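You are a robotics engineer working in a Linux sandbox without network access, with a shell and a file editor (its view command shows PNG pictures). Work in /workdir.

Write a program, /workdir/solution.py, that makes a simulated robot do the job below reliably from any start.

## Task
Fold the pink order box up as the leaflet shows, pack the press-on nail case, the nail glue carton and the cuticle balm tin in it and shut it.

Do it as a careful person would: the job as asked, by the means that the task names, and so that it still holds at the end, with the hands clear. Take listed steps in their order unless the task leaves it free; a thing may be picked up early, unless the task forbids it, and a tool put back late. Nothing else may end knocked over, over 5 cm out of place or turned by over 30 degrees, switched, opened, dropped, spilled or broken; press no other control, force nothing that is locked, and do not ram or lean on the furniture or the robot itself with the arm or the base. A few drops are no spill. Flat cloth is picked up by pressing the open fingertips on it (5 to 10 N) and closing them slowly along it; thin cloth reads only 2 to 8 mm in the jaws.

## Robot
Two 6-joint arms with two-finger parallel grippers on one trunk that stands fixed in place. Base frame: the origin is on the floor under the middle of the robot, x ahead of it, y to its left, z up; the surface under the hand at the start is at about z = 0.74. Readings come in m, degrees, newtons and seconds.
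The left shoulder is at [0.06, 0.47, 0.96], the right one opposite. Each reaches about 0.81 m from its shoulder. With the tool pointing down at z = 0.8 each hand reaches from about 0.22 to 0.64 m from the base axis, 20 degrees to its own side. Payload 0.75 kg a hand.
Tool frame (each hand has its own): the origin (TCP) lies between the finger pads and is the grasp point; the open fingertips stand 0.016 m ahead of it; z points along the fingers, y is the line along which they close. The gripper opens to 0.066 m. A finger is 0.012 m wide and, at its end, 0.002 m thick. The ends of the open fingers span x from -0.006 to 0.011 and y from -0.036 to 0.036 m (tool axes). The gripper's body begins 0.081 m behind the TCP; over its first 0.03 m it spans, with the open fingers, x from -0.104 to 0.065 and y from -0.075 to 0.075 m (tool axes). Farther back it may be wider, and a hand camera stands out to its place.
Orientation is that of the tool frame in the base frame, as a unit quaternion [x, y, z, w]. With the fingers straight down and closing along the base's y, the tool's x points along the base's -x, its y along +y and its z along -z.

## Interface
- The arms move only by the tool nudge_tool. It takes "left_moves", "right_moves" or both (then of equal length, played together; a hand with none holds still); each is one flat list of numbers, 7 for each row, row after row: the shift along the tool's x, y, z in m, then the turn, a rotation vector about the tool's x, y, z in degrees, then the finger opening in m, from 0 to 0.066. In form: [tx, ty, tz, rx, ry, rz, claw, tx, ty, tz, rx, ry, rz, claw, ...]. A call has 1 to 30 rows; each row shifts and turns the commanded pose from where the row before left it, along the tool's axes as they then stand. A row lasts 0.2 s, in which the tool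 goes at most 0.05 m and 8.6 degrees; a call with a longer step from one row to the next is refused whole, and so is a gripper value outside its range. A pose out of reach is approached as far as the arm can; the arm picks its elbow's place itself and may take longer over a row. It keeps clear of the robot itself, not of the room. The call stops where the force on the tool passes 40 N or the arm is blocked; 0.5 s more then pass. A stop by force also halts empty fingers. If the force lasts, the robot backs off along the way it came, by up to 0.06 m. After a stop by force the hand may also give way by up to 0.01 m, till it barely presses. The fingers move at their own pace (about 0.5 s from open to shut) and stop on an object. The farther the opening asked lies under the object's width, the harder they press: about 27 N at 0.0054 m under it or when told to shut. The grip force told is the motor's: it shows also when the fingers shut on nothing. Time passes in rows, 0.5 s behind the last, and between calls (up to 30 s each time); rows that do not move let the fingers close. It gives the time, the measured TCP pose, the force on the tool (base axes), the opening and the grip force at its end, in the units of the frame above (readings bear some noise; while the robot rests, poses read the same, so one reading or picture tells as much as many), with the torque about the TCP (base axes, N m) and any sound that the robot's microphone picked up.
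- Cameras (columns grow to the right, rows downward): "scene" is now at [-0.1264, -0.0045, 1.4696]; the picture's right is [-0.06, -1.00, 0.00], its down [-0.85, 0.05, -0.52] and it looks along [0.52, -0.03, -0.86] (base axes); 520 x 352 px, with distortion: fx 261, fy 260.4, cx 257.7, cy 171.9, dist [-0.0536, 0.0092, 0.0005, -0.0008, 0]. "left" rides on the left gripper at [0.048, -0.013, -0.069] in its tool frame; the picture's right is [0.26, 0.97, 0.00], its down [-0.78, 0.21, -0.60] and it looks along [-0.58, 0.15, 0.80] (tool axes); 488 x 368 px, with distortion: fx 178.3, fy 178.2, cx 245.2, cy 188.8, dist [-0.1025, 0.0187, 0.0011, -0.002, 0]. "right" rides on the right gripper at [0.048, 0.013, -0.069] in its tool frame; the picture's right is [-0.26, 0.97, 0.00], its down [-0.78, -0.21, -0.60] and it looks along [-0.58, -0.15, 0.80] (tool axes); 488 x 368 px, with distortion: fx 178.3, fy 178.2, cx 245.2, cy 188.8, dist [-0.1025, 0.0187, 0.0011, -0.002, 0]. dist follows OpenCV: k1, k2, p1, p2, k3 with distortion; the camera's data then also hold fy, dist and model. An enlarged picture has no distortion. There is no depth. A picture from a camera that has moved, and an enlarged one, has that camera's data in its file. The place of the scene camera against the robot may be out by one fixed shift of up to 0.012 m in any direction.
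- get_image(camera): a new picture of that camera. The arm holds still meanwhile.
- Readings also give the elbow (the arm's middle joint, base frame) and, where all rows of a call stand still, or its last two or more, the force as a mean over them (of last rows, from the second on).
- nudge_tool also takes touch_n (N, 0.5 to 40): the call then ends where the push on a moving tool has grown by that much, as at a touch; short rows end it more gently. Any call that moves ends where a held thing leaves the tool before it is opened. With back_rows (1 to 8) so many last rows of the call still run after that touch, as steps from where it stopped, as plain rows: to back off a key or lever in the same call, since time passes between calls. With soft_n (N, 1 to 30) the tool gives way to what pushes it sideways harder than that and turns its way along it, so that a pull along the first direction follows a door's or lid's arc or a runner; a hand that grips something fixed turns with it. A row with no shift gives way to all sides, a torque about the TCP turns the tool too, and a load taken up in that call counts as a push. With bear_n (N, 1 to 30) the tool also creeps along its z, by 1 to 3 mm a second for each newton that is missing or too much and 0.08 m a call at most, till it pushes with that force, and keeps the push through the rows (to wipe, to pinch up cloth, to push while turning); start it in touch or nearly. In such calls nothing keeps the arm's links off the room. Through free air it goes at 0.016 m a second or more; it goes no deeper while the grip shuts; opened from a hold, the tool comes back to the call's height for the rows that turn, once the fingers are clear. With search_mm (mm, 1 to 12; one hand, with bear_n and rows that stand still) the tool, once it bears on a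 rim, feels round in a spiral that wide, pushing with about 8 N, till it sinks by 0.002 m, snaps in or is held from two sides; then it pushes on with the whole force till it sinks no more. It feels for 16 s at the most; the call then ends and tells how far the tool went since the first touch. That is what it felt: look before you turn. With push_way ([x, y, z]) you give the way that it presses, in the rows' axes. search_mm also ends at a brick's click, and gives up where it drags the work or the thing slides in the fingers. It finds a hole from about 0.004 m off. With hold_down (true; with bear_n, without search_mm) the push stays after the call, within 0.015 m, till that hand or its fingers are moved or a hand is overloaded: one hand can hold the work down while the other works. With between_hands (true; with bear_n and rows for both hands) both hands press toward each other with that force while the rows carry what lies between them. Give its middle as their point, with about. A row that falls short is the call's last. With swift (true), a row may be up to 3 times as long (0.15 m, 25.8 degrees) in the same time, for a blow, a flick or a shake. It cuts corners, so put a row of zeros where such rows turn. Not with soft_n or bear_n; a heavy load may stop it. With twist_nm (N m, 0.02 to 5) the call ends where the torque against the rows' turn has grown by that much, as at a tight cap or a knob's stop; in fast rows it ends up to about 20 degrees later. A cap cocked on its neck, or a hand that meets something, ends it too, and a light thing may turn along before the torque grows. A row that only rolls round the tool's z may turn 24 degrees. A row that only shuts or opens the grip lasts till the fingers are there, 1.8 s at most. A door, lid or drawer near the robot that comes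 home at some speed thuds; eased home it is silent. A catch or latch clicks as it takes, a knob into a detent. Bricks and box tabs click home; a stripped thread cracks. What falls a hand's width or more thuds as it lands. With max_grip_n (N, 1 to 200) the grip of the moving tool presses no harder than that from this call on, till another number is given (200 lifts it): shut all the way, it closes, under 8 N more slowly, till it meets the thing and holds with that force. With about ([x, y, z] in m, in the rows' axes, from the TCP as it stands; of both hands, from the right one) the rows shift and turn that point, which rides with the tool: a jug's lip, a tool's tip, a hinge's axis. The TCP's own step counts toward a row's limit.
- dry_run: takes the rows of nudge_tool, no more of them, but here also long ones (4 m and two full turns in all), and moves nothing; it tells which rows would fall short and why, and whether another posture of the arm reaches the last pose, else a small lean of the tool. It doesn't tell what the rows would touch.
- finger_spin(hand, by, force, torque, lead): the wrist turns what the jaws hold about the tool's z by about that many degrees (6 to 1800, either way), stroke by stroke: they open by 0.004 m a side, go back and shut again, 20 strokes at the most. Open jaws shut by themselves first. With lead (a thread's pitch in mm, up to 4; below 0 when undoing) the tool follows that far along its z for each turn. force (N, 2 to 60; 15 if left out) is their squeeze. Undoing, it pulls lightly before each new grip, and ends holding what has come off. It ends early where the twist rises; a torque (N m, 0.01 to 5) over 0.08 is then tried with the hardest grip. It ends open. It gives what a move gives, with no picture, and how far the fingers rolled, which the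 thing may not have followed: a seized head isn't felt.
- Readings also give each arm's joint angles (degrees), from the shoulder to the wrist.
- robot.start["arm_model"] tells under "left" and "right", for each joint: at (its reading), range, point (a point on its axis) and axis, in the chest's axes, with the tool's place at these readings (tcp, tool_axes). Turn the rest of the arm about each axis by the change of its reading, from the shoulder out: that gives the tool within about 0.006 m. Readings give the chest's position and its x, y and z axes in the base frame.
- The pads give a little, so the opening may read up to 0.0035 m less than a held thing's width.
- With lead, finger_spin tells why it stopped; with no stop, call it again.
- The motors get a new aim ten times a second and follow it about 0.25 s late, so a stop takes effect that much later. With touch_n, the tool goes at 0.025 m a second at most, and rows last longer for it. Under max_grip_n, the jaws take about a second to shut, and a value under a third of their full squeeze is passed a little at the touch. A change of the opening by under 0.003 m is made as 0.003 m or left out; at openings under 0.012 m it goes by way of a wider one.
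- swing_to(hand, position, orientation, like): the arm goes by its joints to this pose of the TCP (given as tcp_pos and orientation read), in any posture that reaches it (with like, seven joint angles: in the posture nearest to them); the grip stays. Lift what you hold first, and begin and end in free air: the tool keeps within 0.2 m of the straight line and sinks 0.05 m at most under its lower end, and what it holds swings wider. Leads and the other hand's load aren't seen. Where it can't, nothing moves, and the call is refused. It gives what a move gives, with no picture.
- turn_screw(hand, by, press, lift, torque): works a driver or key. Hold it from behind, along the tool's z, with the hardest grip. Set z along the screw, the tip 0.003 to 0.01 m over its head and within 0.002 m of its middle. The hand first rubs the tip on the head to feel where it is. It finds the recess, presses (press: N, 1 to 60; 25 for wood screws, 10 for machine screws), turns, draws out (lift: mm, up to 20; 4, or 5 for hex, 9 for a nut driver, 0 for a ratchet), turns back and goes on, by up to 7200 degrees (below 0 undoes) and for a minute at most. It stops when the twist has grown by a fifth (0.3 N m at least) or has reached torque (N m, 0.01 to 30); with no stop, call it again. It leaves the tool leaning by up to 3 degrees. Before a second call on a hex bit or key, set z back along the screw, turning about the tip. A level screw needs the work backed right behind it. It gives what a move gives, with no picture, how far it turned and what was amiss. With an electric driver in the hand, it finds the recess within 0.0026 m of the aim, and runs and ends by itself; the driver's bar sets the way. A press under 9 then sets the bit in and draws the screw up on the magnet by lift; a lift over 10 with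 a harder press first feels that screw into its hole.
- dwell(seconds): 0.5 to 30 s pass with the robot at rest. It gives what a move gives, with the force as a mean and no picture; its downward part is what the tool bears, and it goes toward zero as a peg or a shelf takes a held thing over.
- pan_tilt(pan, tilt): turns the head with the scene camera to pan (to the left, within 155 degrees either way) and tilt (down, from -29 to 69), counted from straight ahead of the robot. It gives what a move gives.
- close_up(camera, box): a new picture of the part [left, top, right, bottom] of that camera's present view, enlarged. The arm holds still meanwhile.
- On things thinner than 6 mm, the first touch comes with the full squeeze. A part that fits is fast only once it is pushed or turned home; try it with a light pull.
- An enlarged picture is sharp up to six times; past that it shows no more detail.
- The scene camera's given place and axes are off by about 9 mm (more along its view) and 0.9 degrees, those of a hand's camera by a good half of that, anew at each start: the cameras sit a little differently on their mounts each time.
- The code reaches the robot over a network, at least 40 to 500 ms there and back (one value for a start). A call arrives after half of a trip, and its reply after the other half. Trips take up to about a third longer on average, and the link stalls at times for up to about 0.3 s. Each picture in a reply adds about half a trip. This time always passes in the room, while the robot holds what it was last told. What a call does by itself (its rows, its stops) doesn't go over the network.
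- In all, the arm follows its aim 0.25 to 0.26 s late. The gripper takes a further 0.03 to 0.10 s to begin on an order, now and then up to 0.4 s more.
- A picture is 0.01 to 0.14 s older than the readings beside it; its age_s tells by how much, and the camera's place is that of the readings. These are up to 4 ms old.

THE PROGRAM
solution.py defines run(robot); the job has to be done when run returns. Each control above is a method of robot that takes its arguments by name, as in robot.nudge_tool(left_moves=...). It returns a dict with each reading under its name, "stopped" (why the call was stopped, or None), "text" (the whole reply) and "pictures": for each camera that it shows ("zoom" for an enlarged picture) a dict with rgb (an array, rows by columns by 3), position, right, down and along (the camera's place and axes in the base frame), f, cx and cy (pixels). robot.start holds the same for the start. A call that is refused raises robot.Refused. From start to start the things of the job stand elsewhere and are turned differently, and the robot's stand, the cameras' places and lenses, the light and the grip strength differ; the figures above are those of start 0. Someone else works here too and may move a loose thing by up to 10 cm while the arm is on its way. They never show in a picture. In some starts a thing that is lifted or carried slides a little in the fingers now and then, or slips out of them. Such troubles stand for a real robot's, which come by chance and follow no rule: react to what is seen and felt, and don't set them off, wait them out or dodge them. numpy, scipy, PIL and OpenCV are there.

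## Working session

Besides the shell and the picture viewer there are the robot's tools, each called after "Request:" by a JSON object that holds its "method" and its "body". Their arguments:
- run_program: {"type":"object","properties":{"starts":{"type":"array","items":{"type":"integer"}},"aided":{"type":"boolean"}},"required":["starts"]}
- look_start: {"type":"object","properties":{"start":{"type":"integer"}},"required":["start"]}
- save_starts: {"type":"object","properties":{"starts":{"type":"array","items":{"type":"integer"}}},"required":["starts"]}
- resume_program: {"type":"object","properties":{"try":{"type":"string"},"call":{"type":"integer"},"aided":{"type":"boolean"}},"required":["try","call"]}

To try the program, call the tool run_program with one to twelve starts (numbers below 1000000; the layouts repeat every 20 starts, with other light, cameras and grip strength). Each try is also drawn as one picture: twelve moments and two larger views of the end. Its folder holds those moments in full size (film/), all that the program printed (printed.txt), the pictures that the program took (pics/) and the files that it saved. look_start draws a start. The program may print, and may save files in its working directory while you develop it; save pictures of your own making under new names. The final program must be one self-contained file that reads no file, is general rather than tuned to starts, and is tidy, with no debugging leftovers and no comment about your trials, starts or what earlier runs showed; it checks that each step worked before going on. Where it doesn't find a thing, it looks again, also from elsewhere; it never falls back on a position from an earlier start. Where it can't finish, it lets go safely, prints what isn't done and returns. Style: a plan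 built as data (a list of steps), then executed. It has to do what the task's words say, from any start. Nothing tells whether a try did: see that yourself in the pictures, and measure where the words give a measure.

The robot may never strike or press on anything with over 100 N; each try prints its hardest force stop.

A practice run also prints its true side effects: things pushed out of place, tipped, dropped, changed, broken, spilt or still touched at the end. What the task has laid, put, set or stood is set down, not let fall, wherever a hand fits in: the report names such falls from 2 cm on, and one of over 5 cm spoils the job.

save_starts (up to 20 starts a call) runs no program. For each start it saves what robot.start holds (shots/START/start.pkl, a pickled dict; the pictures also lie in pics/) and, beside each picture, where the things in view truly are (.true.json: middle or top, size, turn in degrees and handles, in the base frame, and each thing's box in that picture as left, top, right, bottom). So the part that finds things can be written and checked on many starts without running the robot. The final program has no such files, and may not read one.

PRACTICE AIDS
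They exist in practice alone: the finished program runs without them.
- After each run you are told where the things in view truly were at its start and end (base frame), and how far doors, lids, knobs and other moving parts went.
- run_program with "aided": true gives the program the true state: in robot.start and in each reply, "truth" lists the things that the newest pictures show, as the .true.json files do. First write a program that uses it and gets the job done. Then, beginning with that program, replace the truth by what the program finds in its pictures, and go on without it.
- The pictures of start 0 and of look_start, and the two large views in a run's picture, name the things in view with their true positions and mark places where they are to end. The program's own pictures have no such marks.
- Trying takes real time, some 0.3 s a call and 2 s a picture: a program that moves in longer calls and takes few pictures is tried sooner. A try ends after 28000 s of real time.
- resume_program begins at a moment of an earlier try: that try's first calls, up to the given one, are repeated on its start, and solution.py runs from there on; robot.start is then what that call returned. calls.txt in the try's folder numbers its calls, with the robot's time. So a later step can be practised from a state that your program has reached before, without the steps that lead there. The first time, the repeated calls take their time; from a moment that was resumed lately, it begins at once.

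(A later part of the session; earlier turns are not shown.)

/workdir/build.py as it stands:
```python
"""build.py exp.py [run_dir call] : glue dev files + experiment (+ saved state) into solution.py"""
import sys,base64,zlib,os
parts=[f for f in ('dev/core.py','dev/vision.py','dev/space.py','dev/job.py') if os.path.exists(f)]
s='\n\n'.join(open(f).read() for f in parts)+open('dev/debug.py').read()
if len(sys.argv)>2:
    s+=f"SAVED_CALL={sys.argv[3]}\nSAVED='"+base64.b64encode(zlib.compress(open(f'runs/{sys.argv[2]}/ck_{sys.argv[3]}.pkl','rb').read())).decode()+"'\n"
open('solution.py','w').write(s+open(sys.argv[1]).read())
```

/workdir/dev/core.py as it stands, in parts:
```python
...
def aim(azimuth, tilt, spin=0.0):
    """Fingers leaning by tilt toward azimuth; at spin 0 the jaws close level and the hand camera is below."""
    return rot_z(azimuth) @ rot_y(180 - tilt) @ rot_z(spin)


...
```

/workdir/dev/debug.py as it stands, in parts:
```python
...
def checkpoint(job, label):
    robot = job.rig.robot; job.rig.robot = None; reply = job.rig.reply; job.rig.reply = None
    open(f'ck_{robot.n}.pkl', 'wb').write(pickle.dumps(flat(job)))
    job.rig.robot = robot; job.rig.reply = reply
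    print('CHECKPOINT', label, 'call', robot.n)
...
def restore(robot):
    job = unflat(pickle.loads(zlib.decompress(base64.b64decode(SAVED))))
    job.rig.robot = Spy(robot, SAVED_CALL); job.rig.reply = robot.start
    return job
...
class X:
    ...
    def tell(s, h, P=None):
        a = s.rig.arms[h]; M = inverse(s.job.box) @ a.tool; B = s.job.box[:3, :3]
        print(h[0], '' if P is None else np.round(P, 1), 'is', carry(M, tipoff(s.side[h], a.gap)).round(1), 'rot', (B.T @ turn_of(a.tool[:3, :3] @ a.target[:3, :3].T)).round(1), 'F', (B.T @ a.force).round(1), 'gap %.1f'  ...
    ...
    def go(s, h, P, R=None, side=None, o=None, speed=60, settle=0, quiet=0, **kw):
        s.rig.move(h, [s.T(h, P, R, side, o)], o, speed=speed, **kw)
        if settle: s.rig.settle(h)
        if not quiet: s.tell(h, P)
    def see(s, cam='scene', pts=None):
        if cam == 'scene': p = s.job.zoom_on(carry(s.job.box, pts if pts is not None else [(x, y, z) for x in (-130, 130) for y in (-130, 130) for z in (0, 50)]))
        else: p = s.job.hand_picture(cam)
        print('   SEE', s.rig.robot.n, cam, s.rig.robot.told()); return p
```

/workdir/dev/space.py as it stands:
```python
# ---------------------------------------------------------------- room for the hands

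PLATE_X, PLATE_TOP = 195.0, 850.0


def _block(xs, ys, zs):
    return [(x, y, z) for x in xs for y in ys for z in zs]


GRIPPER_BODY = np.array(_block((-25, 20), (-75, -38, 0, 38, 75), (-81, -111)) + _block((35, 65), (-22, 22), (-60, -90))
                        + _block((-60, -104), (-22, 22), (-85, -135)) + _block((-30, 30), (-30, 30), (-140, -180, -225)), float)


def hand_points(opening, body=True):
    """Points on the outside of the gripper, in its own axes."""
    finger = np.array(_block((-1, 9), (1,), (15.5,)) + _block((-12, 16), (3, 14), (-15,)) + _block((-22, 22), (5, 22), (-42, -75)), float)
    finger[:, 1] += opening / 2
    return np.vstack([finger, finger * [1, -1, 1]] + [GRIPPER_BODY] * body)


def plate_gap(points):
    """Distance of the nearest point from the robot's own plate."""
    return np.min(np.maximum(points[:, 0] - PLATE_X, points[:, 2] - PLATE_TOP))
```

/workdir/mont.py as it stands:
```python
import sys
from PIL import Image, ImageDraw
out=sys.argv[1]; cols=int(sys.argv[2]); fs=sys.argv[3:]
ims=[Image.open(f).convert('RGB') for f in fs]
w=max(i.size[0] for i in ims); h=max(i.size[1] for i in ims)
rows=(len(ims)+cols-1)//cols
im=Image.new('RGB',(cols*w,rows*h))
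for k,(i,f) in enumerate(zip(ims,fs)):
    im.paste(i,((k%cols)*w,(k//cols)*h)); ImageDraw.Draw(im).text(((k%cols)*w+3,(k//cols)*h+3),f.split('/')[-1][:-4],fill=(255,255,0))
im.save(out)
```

Request:
{"method": "resume_program", "body": {"try": "007_start19", "call": 50, "aided": true}}

```text
start 19: the program ran to its end; ended at 156 s after 33 calls; force stops 0; side effects: order box is still touched; picture: runs/008_start19/film.png
truly, at the start (base frame, m): pink order box middle [0.359, 0.096, 0.741], turned -107.0 degrees; press-on nail case middle [0.453, 0.309, 0.756], turned -89.0 degrees; pink order box inside top [0.361, 0.095, 0.743], turned -107.0 degrees; nail glue carton middle [0.373, 0.308, 0.756], turned -89.0 degrees; cuticle balm tin middle [0.298, 0.307, 0.756], turned -89.0 degrees; pink order box right front ear middle [0.241, 0.021, 0.741], turned to -0.0 degrees (shut 90.0, open 0.0); pink order box right side middle [0.329, -0.005, 0.741], turned to -0.0 degrees (shut 90.0, open 0.0); pink order box front wall middle [0.273, 0.121, 0.741], turned to -0.0 degrees (shut 90.0, open 0.0); pink order box wall top middle [0.247, 0.129, 0.741], turned to -0.0 degrees (shut 90.0, open 0.0); pink order box inner wall middle [0.221, 0.137, 0.741], turned to 0.0 degrees (shut 90.0, open 0.0); pink order box right back ear middle [0.415, -0.03, 0.741], turned to 0.0 degrees (shut 90.0, open 0.0); pink order box back wall middle [0.446, 0.07, 0.741], turned to -0.0 degrees (shut 90.0, open 0.0); pink order box left front ear middle [0.3, 0.223, 0.741], turned to -0.0 degrees (shut 90.0, open 0.0); pink order box left side middle [0.389, 0.196, 0.741], turned to -0.0 degrees (shut 90.0, open 0.0); order board middle [0.373, 0.308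, 0.744], turned -89.0 degrees; pink order box right lid wing middle [0.503, -0.046, 0.741], turned to 0.0 degrees (shut 90.0, open 0.0)
truly, at the end (base frame, m): pink order box middle [0.373, 0.105, 0.741], turned -102.0 degrees; press-on nail case middle [0.454, 0.311, 0.756], turned -90.0 degrees; pink order box inside top [0.374, 0.104, 0.743], turned -102.0 degrees; nail glue carton middle [0.374, 0.311, 0.756], turned -90.0 degrees; cuticle balm tin middle [0.299, 0.311, 0.756], turned -90.0 degrees; pink order box left side middle [0.395, 0.207, 0.742], turned to 0.2 degrees (shut 90.0, open 0.0); pink order box right side middle [0.35, 0.002, 0.742], turned to 0.3 degrees (shut 90.0, open 0.0); pink order box back wall middle [0.461, 0.085, 0.741], turned to 0.0 degrees (shut 90.0, open 0.0); pink order box right front ear middle [0.26, 0.022, 0.742], turned to 0.0 degrees (shut 90.0, open 0.0); pink order box front wall middle [0.285, 0.124, 0.742], turned to 0.0 degrees (shut 90.0, open 0.0); pink order box left back ear middle [0.483, 0.188, 0.742], turned to 0.0 degrees (shut 90.0, open 0.0); pink order box left front ear middle [0.305, 0.227, 0.742], turned to 0.4 degrees (shut 90.0, open 0.0); pink order box right back ear middle [0.438, -0.017, 0.742], turned to 0.0 degrees (shut 90.0, open 0.0); pink order box wall top middle [0.258, 0.13, 0.742], turned to -0.0 degrees (shut 90.0, open 0.0); pink order box inner wall middle [0.233, 0.136, 0.742], turned to -0.0 degrees (shut 90.0, open 0.0); order board middle [0.374, 0.311, 0.744], turned -90.0 degrees
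truly, parts that move: pink order box right front ear turns from 90 (shut) to 0 (open) degrees: -0 at the start, -0 to -0 on the way, 0 at the end; pink order box right side turns from 90 (shut) to 0 (open) degrees: -0 at the start, -0 to 3.9 on the way, 0.3 at the end; pink order box front wall turns from 90 (shut) to 0 (open) degrees: -0 at the start, -0 to -0 on the way, 0 at the end; pink order box wall top turns from 90 (shut) to 0 (open) degrees: -0 at the start, -0 to -0 on the way, -0 at the end; pink order box inner wall turns from 90 (shut) to 0 (open) degrees: 0 at the start, 0 to 0 on the way, -0 at the end; pink order box right back ear turns from 90 (shut) to 0 (open) degrees: 0 at the start, 0 to 0 on the way, 0 at the end; pink order box back wall turns from 90 (shut) to 0 (open) degrees: -0 at the start, -0 to -0 on the way, 0 at the end; pink order box left front ear turns from 90 (shut) to 0 (open) degrees: -0 at the start, -0 to 0.4 on the way, 0.4 at the end
l [-45   0  60] is [-48.6  -3.9  52.8] rot [-0.7  0.4  0.3] F [-1.8 -8.1  1.1] gap 65.9
l [-45   0  12] is [-45.2   1.   12. ] rot [0.  0.1 0.2] F [-0.7 -0.9 -5.3] gap 65.9
l [-45   0  -3] is [-42.1   3.9   4.8] rot [ 0.2 -0.7  1. ] F [-4.2 -7.6 13.9] gap 65.9
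r [150   0  60] is [155.3   0.7  52.7] rot [-0.2 -0.9 -0.2] F [ 5.5 -1.4  3.7] gap 65.9
r [142   0  10] is [141.8   0.2   9.9] rot [0.2 0.1 0.3] F [-6.   1.8 -7. ] gap 65.9
r [142   0  -2] is [140.4   1.5   2. ] rot [ 0.1  0.4 -0.3] F [ 8.4 -1.4  9.3] gap 65.9
CHECKPOINT ready call 63
   SEE 64 right box [0.362, 0.092, 0.741] -106.0 tilt 0
   SEE 65 scene box [0.362, 0.092, 0.741] -106.0 tilt 0
r [132   0  -2] is [132.    3.8   2. ] rot [ 0.   0.5 -0.8] F [18.  -3.2 16.2] gap 65.9
   SEE 67 scene box [0.362, 0.092, 0.741] -106.0 tilt 0
r [126   0  -2] is [126.6   7.9   2. ] rot [ 0.4  0.3 -0.8] F [15.8 -0.8 11.3] gap 65.9
   SEE 69 scene box [0.366, 0.096, 0.741] -105.0 tilt 0
r [120   0  -2] is [122.9   9.9   1.9] rot [ 0.2 -0.  -1. ] F [24.3 -3.  19.2] gap 65.9
   SEE 71 scene box [0.368, 0.099, 0.741] -105.0 tilt 0
r [114   0  -2] is [118.7  12.9   1.9] rot [ 0.3  0.  -1.1] F [26.6 -2.7 20.3] gap 65.9
   SEE 73 scene box [0.37, 0.103, 0.741] -104.0 tilt 0
   SEE 74 right box [0.37, 0.103, 0.741] -104.0 tilt 0
l  is [-49.3   8.7   4.7] rot [ 0.4 -0.5  1.6] F [-7.9 -5.3 14.1] gap 65.9
r [114   0   5] is [118.   9.   2.] rot [ 0.4 -0.5 -0.8] F [-3.6  2.7 -5.6] gap 65.9
   SEE 76 scene box [0.371, 0.104, 0.741] -104.0 tilt 0
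r [110   0  15] is [117.8   7.    5.4] rot [ 0.  -1.1 -0.4] F [ 6.1  0.5 -5.1] gap 65.9
   SEE 78 scene box [0.371, 0.104, 0.741] -104.0 tilt 0; right side 3.9
r [100   0  25] is [99.  -1.6 24.4] rot [-0.2  0.1  0.3] F [ 0.2 -0.2 -4.9] gap 65.9
   SEE 80 scene box [0.373, 0.105, 0.741] -102.0 tilt 0
r [85  0 30] is [84.7  0.3 31.9] rot [-0.1  0.3  0.3] F [ 4.3 -2.5  3.9] gap 65.9
   SEE 82 scene box [0.373, 0.105, 0.741] -102.0 tilt 0
   SEE 83 right box [0.373, 0.105, 0.741] -102.0 tilt 0
l  is [-49.7  10.1   4.9] rot [ 0.5 -0.5  2. ] F [-5.3 -3.9 12.5] gap 65.9
CHECKPOINT up call 83
```

```bash
cd /workdir; ls runs/008_start19/pics | grep png | tr '\n' ' '; cd runs/008_start19/pics; python3 ../../../mont.py ../../../v/a.png 3 $(ls *.png | grep -v ^000 | sed -n '1p;2p;6p;7p;9p;10p')
```

```text
085_right.png 086_zoom.png 088_zoom.png 090_zoom.png 092_zoom.png 094_zoom.png 095_right.png 097_zoom.png 100_zoom.png 102_zoom.png 104_zoom.png 105_right.png 
```

View /workdir/v/a.png

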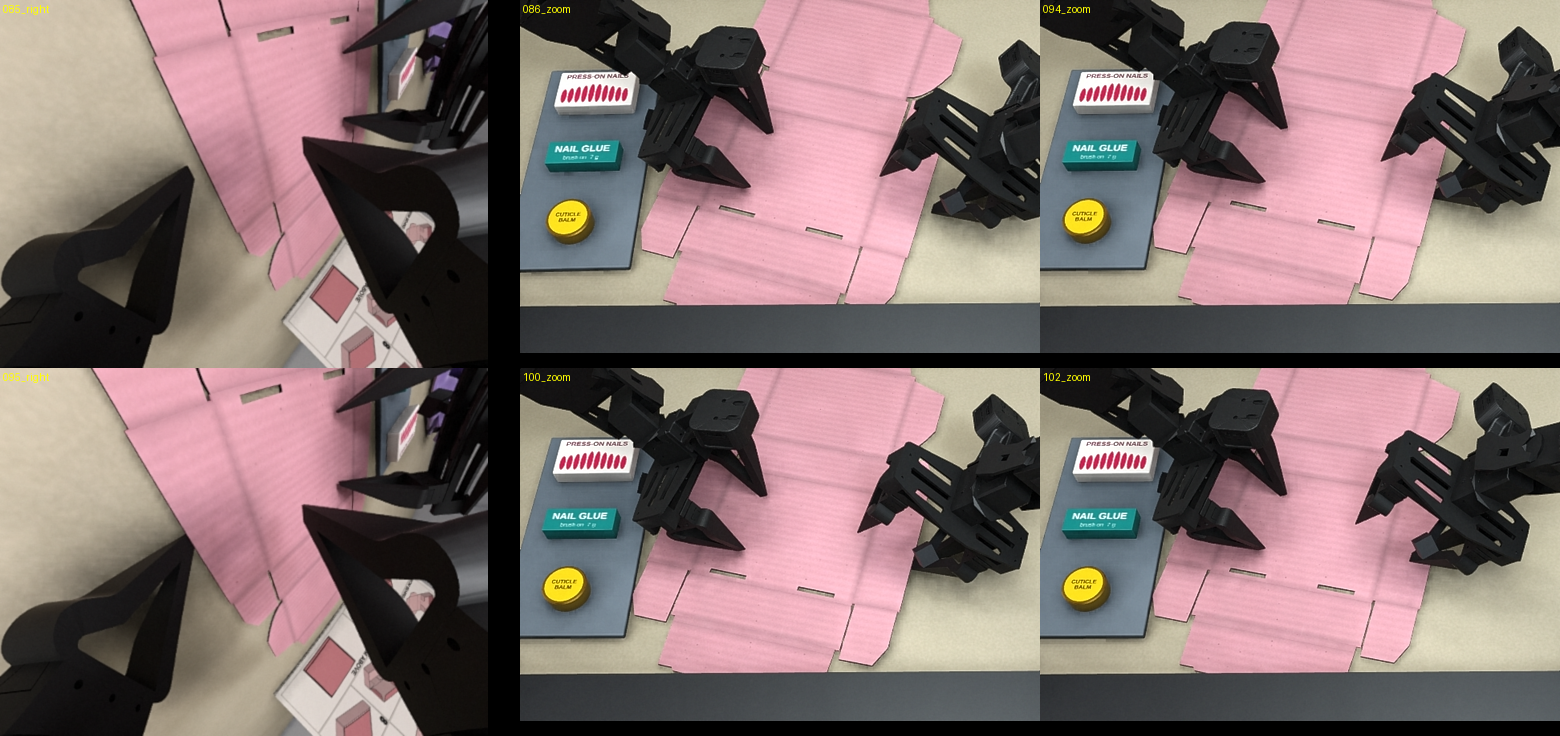

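```bash
cd /workdir
cat > e.py <<'EOF'
def run(robot):
    job=restore(robot); x=X(job); a=job.rig.arms['right']
    x.go('right',[150,0,25])
    job.place=job.place+[3,-4,0.6]
    x.go('right',[134,0,8],aim(180,12,90),'low',settle=1)
    for z in (4,2,0):
        x.go('right',[134,0,z],speed=15,rest=1)
    x.see('right')
    for X_ in (128,124):
        x.go('right',[X_,0,0],speed=15,rest=1)
    x.see('right'); x.tell('left')
    for X_,z in ((123,5),(121,10),(118,16),(110,24),(98,28),(84,28)):
        x.go('right',[X_,0,z],speed=20); x.see('right')
    x.see(); x.tell('left')
    checkpoint(job,'up')
    x.go('right',[140,0,28],speed=40); x.see('right'); job.rig.robot.dwell(seconds=10); x.see('right')
EOF
python3 build.py e.py 008_start19 63
```

```text
(no output)
```

Request:
{"method": "resume_program", "body": {"try": "008_start19", "call": 63, "aided": true}}

```text
start 19: the program ran to its end; ended at 180 s after 30 calls; force stops 0; side effects: order box is still touched; picture: runs/009_start19/film.png
truly, at the start (base frame, m): pink order box middle [0.359, 0.096, 0.741], turned -107.0 degrees; press-on nail case middle [0.453, 0.309, 0.756], turned -89.0 degrees; pink order box inside top [0.361, 0.095, 0.743], turned -107.0 degrees; nail glue carton middle [0.373, 0.308, 0.756], turned -89.0 degrees; cuticle balm tin middle [0.298, 0.307, 0.756], turned -89.0 degrees; pink order box right front ear middle [0.241, 0.021, 0.741], turned to -0.0 degrees (shut 90.0, open 0.0); pink order box right side middle [0.329, -0.005, 0.741], turned to -0.0 degrees (shut 90.0, open 0.0); pink order box front wall middle [0.273, 0.121, 0.741], turned to -0.0 degrees (shut 90.0, open 0.0); pink order box wall top middle [0.247, 0.129, 0.741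], turned to -0.0 degrees (shut 90.0, open 0.0); pink order box inner wall middle [0.221, 0.137, 0.741], turned to 0.0 degrees (shut 90.0, open 0.0); pink order box right back ear middle [0.415, -0.03, 0.741], turned to 0.0 degrees (shut 90.0, open 0.0); pink order box back wall middle [0.446, 0.07, 0.741], turned to -0.0 degrees (shut 90.0, open 0.0); pink order box left front ear middle [0.3, 0.223, 0.741], turned to -0.0 degrees (shut 90.0, open 0.0); pink order box left side middle [0.389, 0.196, 0.741], turned to -0.0 degrees (shut 90.0, open 0.0); order board middle [0.373, 0.308, 0.744], turned -89.0 degrees; pink order box right lid wing middle [0.503, -0.046, 0.741], turned to 0.0 degrees (shut 90.0, open 0.0)
truly, at the end (base frame, m): pink order box middle [0.367, 0.094, 0.741], turned -104.0 degrees; press-on nail case middle [0.453, 0.309, 0.756], turned -89.0 degrees; pink order box inside top [0.368, 0.093, 0.743], turned -104.0 degrees; nail glue carton middle [0.373, 0.308, 0.756], turned -89.0 degrees; cuticle balm tin middle [0.298, 0.307, 0.756], turned -89.0 degrees; pink order box right side middle [0.341, -0.008, 0.742], turned to 0.1 degrees (shut 90.0, open 0.0); pink order box left side middle [0.392, 0.196, 0.742], turned to 0.1 degrees (shut 90.0, open 0.0); pink order box right front ear middle [0.251, 0.014, 0.742], turned to 0.0 degrees (shut 90.0, open 0.0); pink order box back wall middle [0.454, 0.072, 0.742], turned to 0.0 degrees (shut 90.0, open 0.0); pink order box front wall middle [0.279, 0.116, 0.742], turned to 0.0 degrees (shut 90.0, open 0.0); pink order box left back ear middle [0.479, 0.174, 0.742], turned to 0.0 degrees (shut 90.0, open 0.0); pink order box right back ear middle [0.428, -0.03, 0.742], turned to 0.0 degrees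 (shut 90.0, open 0.0); pink order box left front ear middle [0.303, 0.218, 0.742], turned to 0.0 degrees (shut 90.0, open 0.0); pink order box wall top middle [0.253, 0.122, 0.742], turned to -0.0 degrees (shut 90.0, open 0.0); pink order box inner wall middle [0.227, 0.129, 0.742], turned to -0.0 degrees (shut 90.0, open 0.0); order board middle [0.373, 0.308, 0.744], turned -89.0 degrees
truly, parts that move: pink order box right front ear turns from 90 (shut) to 0 (open) degrees: -0 at the start, -0 to -0 on the way, 0 at the end; pink order box right side turns from 90 (shut) to 0 (open) degrees: -0 at the start, -0 to 10 on the way, 0.1 at the end; pink order box front wall turns from 90 (shut) to 0 (open) degrees: -0 at the start, -0 to -0 on the way, 0 at the end; pink order box wall top turns from 90 (shut) to 0 (open) degrees: -0 at the start, -0 to -0 on the way, -0 at the end; pink order box inner wall turns from 90 (shut) to 0 (open) degrees: 0 at the start, 0 to 0 on the way, -0 at the end; pink order box right back ear turns from 90 (shut) to 0 (open) degrees: 0 at the start, 0 to 0 on the way, 0 at the end; pink order box back wall turns from 90 (shut) to 0 (open) degrees: -0 at the start, -0 to -0 on the way, 0 at the end; pink order box left front ear turns from 90 (shut) to 0 (open) degrees: -0 at the start, -0 to -0 on the way, 0 at the end
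r [150   0  25] is [148.8   0.5  25.3] rot [-0.1  0.2  0. ] F [-6.2  2.9 -5.2] gap 65.9
r [134   0   8] is [134.   -0.9   6.7] rot [-0.3 -0.1 -0.1] F [-0.  -0.6 -3.8] gap 65.9
r [134   0   4] is [131.7  -0.7   5.2] rot [-0.1  0.4 -0.2] F [ 6.8 -1.5  2.5] gap 65.9
r [134   0   2] is [131.5  -0.8   4.4] rot [-0.   0.5 -0.2] F [ 3.6 -0.6  3.1] gap 65.9
r [134   0   0] is [132.2  -0.9   1.3] rot [-0.2  0.3 -0.2] F [ 9.5 -2.   5.1] gap 65.9
   SEE 73 right box [0.362, 0.092, 0.741] -106.0 tilt 0
r [128   0   0] is [128.9   0.1   1.3] rot [-0.1 -0.2 -0.3] F [11.1 -2.8  4.6] gap 65.9
r [124   0   0] is [128.    0.4   1.2] rot [-0.1 -0.6 -0.3] F [14.9 -3.5  6.7] gap 65.9
   SEE 76 right box [0.362, 0.092, 0.741] -106.0 tilt 0
l  is [-44.2   1.4   4.7] rot [ 0.3 -0.7  1. ] F [-3.2 -4.4 11.6] gap 65.9
r [123   0   5] is [127.9   0.7   2.9] rot [-0.2 -1.   0.1] F [ 7.8 -1.4 -3.6] gap 65.9
   SEE 78 right box [0.362, 0.092, 0.741] -106.0 tilt 0; right side 2.3
r [121   0  10] is [127.4   2.3   6.3] rot [-0.2 -1.3 -0.1] F [ 4.9 -0.3 -4.3] gap 65.9
   SEE 80 right box [0.363, 0.092, 0.742] -106.0 tilt 0; right side 6.0
r [118   0  16] is [126.7   3.3   9.4] rot [-0.  -1.7  0. ] F [ 7.8 -0.3 -5.8] gap 65.9
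   SEE 82 right box [0.364, 0.092, 0.742] -105.0 tilt 0; right side 10.0
r [110   0  24] is [110.5  -0.3  23. ] rot [ 0.1 -0.2 -0. ] F [ 9.7 -3.   0.9] gap 65.9
   SEE 84 right box [0.366, 0.094, 0.741] -104.0 tilt 0
r [98  0 28] is [98.4  1.7 28.5] rot [ 0.1 -0.1 -0.2] F [10.9 -2.7  0.8] gap 65.9
   SEE 86 right box [0.366, 0.094, 0.741] -104.0 tilt 0
r [84  0 28] is [83.7  0.7 27.9] rot [-0.1 -0.1 -0. ] F [12.2 -2.7  1.9] gap 65.9
   SEE 88 right box [0.366, 0.094, 0.741] -104.0 tilt 0
   SEE 89 scene box [0.366, 0.094, 0.741] -104.0 tilt 0
l  is [-46.2   3.7   4.8] rot [ 0.3 -0.7  1.5] F [-4.  -4.7 13.4] gap 65.9
CHECKPOINT up call 89
r [140   0  28] is [140.5  -2.2  25.6] rot [-0.2 -0.4 -0.1] F [-10.5   2.9  -4. ] gap 65.9
   SEE 91 right box [0.366, 0.094, 0.741] -104.0 tilt 0
   SEE 93 right box [0.367, 0.094, 0.741] -104.0 tilt 0
```

```bash
cd /workdir && ls && ls runs | tail -20 && wc -l dev/*.py && cat build.py
```

```text
an1.py
an2.py
an3.py
an4.py
build.py
dev
e.py
geo.py
mont.py
pics
pnp.pkl
rect.py
runs
shots
solution.py
start0
top.py
util.py
v
002_start19
003_start19
004_start19
005_start19
006_start19
006_start5
007_start19
007_start5
008_start19
009_start19
  219 dev/core.py
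   65 dev/debug.py
  115 dev/job.py
   17 dev/kin0.py
   27 dev/lib0.py
   54 dev/lib1.py
   23 dev/space.py
   53 dev/vis0.py
  280 dev/vision.py
  853 total
"""build.py exp.py [run_dir call] : glue dev files + experiment (+ saved state) into solution.py"""
import sys,base64,zlib,os
parts=[f for f in ('dev/core.py','dev/vision.py','dev/space.py','dev/job.py') if os.path.exists(f)]
s='\n\n'.join(open(f).read() for f in parts)+open('dev/debug.py').read()
if len(sys.argv)>2:
    s+=f"SAVED_CALL={sys.argv[3]}\nSAVED='"+base64.b64encode(zlib.compress(open(f'runs/{sys.argv[2]}/ck_{sys.argv[3]}.pkl','rb').read())).decode()+"'\n"
open('solution.py','w').write(s+open(sys.argv[1]).read())
```

```bash
cd /workdir && cat dev/core.py dev/space.py
```

```text
import cv2
import numpy as np
from scipy.ndimage import map_coordinates
from scipy.optimize import least_squares
from scipy.spatial.transform import Rotation

# Lengths are in millimetres and angles in degrees; only the calls to the robot use metres.
TABLE_Z = 740.0
OPEN = 66.0
HANDS = ("left", "right")


class Trouble(Exception):
    """A step could not be done."""


# ---------------------------------------------------------------- geometry

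def rot_x(a):
    c, s = np.cos(np.radians(a)), np.sin(np.radians(a))
    return np.array([[1, 0, 0], [0, c, -s], [0, s, c]])


def rot_y(a):
    c, s = np.cos(np.radians(a)), np.sin(np.radians(a))
    return np.array([[c, 0, s], [0, 1, 0], [-s, 0, c]])


def rot_z(a):
    c, s = np.cos(np.radians(a)), np.sin(np.radians(a))
    return np.array([[c, -s, 0], [s, c, 0], [0, 0, 1]])


def rot_vec(v):
    return cv2.Rodrigues(np.radians(np.asarray(v, float)))[0]


def turn_of(R):
    return Rotation.from_matrix(R).as_rotvec(degrees=True)


def pose(p=(0, 0, 0), R=np.eye(3)):
    T = np.eye(4)
    T[:3, :3], T[:3, 3] = R, p
    return T


def inverse(T):
    return pose(-T[:3, :3].T @ T[:3, 3], T[:3, :3].T)


def carry(T, points):
    return np.asarray(points, float) @ T[:3, :3].T + T[:3, 3]


def nudged(T, x):
    """T shifted by x[:3] and turned by x[3:], both in its own axes."""
    return T @ pose(x[:3], rot_vec(x[3:6]))


def blend(A, B, t):
    return pose(A[:3, 3] * (1 - t) + B[:3, 3] * t, A[:3, :3] @ rot_vec(t * turn_of(A[:3, :3].T @ B[:3, :3])))


def wrap(a):
    return (a + 180.0) % 360.0 - 180.0


def aim(azimuth, tilt, spin=0.0):
    """Fingers leaning by tilt toward azimuth; at spin 0 the jaws close level and the hand camera is below."""
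    return rot_z(azimuth) @ rot_y(180 - tilt) @ rot_z(spin)


# ---------------------------------------------------------------- arms

UPPER_ARM, ELBOW_SET, FOREARM, WRIST_TO_TCP = np.hypot(60.0, 300.0), np.degrees(np.arctan2(60, 300)), 300.0, 199.7
JOINT_LAG = np.array([0.05, 0.7, 0.45, 0.25, 0.25, 0.1])
JOINT_SAG = np.array([0.0, 0.45, -0.25, 0.0, 0.15, 0.0])
CAMERA_MOUNT = {"left": pose([47.8, -12.7, -69.3], rot_vec([-31.16, -23.98, 72.44])),
                "right": pose([47.8, 12.7, -69.3], rot_vec([-25.67, -33.40, 100.81]))}


class Arm:
    """One arm: its kinematics, the errors of its joint readings and the pose it was last told."""

    def __init__(self, name):
        self.name = name
        self.shoulder = np.array([60.0, 470.0 if name == "left" else -470.0, 960.0])
        self.offset = np.zeros(6)
        self.mount = CAMERA_MOUNT[name]
        self.sag = JOINT_SAG.copy()
        self.lead = np.zeros(6)
        self.q = self.goal = self.told = None
        self.opening = self.gap = OPEN
        self.force = np.zeros(3)

    def links(self, q):
        base = rot_z(q[0])
        elbow = self.shoulder + base @ rot_y(q[1] + ELBOW_SET)[:, 2] * UPPER_ARM
        fore = base @ rot_y(q[1] + q[2])
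        wrist = elbow + fore[:, 2] * FOREARM
        R = fore @ rot_z(q[3]) @ rot_y(q[4]) @ rot_z(q[5])
        return elbow, wrist, pose(wrist + R[:, 2] * WRIST_TO_TCP, R)

    def fk(self, q):
        return self.links(q)[2]

    def ik(self, T):
        w = T[:3, 3] - T[:3, 2] * WRIST_TO_TCP - self.shoulder
        c = (w @ w - UPPER_ARM ** 2 - FOREARM ** 2) / (2 * UPPER_ARM * FOREARM)
        bend = np.arccos(np.clip(c, -1, 1))
        up = np.arctan2(np.hypot(w[0], w[1]), w[2]) - np.arctan2(FOREARM * np.sin(bend), UPPER_ARM + FOREARM * np.cos(bend))
        q = [np.degrees(np.arctan2(w[1], w[0])), np.degrees(up) - ELBOW_SET, np.degrees(bend) + ELBOW_SET]
        M = (rot_z(q[0]) @ rot_y(q[1] + q[2])).T @ T[:3, :3]
        return np.r_[q, np.degrees([np.arctan2(M[1, 2], M[0, 2]), np.arccos(np.clip(M[2, 2], -1, 1)), np.arctan2(M[2, 1], -M[2, 0])])]

    def joints_for(self, T):
        """The readings at which the tool truly is at T."""
        return self.ik(T) - self.offset

    @staticmethod
    def slack(q):
        """Degrees left to the nearest joint limit or awkward posture."""
        return min(68 - q[1], q[1] + 60, (q[2] - 24) / 2, 160 - q[2], 120 - abs(q[3]), q[4] - 12, 122 - q[4], 170 - abs(q[5]))

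    @property
    def tool(self):
        """Where the tool truly is."""
        return self.fk(self.q + self.offset)

    @property
    def target(self):
        """Where the tool was last meant to be."""
        return self.fk(self.goal + self.offset)


class Rig:
    """Both arms, moved in joint space with their friction and sag made up for."""

    def __init__(self, robot):
        self.robot = robot
        self.arms = {name: Arm(name) for name in HANDS}
        self.read(robot.start)
        for arm in self.arms.values():
            self.forget_command(arm)

    def read(self, reply):
        self.reply = reply
        for name, arm in self.arms.items():
            R = Rotation.from_quat(reply[name + "_orientation"]).as_matrix()
            arm.read_pose = pose(np.array(reply[name + "_tcp_pos"]) * 1000, R)
            arm.q = arm.ik(arm.read_pose)
            arm.gap = reply[name + "_opening"] * 1000
            arm.force = np.array(reply[name + "_force"])

    @staticmethod
    def forget_command(arm):
        arm.told, arm.goal, arm.lead = arm.read_pose, arm.q.copy(), np.zeros(6)

    def play(self, tracks, rest=0, **options):
        """Run {hand: [(joints, opening), ...]}, one row for each; tells whether all rows ran."""
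        rows = {}
        for name, track in tracks.items():
            arm, rows[name] = self.arms[name], []
            last = arm.goal
            for q, opening in list(track) + [track[-1]] * rest:
                way = q - last
                arm.lead = np.clip(arm.lead + 8 * way, -JOINT_LAG, JOINT_LAG)
                T = arm.fk(q - arm.sag + arm.lead)
                step = inverse(arm.told) @ T
                rows[name].append([*(step[:3, 3] / 1000), *turn_of(step[:3, :3]), opening / 1000])
                arm.told, last, arm.opening = T, q, opening
            arm.goal = last
        count = max(len(r) for r in rows.values())
        for name in rows:
            rows[name] += [[0, 0, 0, 0, 0, 0, rows[name][-1][6]]] * (count - len(rows[name]))
        for first in range(0, count, 30):
            moves = {name + "_moves": [float(x) for row in r[first:first + 30] for x in row] for name, r in rows.items()}
            self.read(self.robot.nudge_tool(**moves, **options))
            if self.reply["stopped"] or "short" in self.reply["text"]:
                for name in rows:
                    self.forget_command(self.arms[name])
                return False
        return True

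    def track(self, name, poses, opening=None, speed=150.0, by_joints=False):
        """Rows that lead through the given true poses at about that speed (mm a second)."""
        arm = self.arms[name]
        opening = arm.opening if opening is None else opening
        track, A, qa = [], arm.target, arm.goal
        for B in poses:
            qb = arm.joints_for(B)
            if arm.slack(qb) < -2:
                raise Trouble(f"the {name} hand cannot reach {B[:3, 3].round()}")
            if by_joints:
                count = np.max(np.abs(qb - qa) / [3, 3, 4, 5, 5, 6]) * 150 / speed
                count = max(count, np.linalg.norm(B[:3, 3] - A[:3, 3]) / (0.2 * speed), np.linalg.norm(turn_of(A[:3, :3].T @ B[:3, :3])) / 5)
            else:
                count = max(np.linalg.norm(B[:3, 3] - A[:3, 3]) / (0.2 * speed), np.linalg.norm(turn_of(A[:3, :3].T @ B[:3, :3])) / 6)
            count = int(np.ceil(count + 1e-6))
            for t in np.arange(1, count + 1) / count:
                track.append((qa + (qb - qa) * t if by_joints else arm.joints_for(blend(A, B, t)), opening))
            A, qa = B, qb
        return track

    def move(self, name, poses, opening=None, speed=150.0, by_joints=False, rest=0, **options):
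        return self.play({name: self.track(name, poses, opening, speed, by_joints)}, rest, **options)

    def settle(self, name, tolerance=1.0, tries=4):
        """In free air: trim the command until the tool is where it was meant to be."""
        arm = self.arms[name]
        for _ in range(tries):
            if np.linalg.norm(arm.tool[:3, 3] - arm.target[:3, 3]) < tolerance:
                break
            miss = arm.goal - arm.q
            lead = np.clip(arm.lead + 12 * miss, -JOINT_LAG, JOINT_LAG)
            arm.sag -= 0.8 * miss * (lead * arm.lead > 0)
            arm.lead = lead
            self.play({name: [(arm.goal, arm.opening)]}, rest=1)
# ---------------------------------------------------------------- room for the hands

PLATE_X, PLATE_TOP = 195.0, 850.0


def _block(xs, ys, zs):
    return [(x, y, z) for x in xs for y in ys for z in zs]


GRIPPER_BODY = np.array(_block((-25, 20), (-75, -38, 0, 38, 75), (-81, -111)) + _block((35, 65), (-22, 22), (-60, -90))
                        + _block((-60, -104), (-22, 22), (-85, -135)) + _block((-30, 30), (-30, 30), (-140, -180, -225)), float)


def hand_points(opening, body=True):
    """Points on the outside of the gripper, in its own axes."""
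    finger = np.array(_block((-1, 9), (1,), (15.5,)) + _block((-12, 16), (3, 14), (-15,)) + _block((-22, 22), (5, 22), (-42, -75)), float)
    finger[:, 1] += opening / 2
    return np.vstack([finger, finger * [1, -1, 1]] + [GRIPPER_BODY] * body)


def plate_gap(points):
    """Distance of the nearest point from the robot's own plate."""
    return np.min(np.maximum(points[:, 0] - PLATE_X, points[:, 2] - PLATE_TOP))
```

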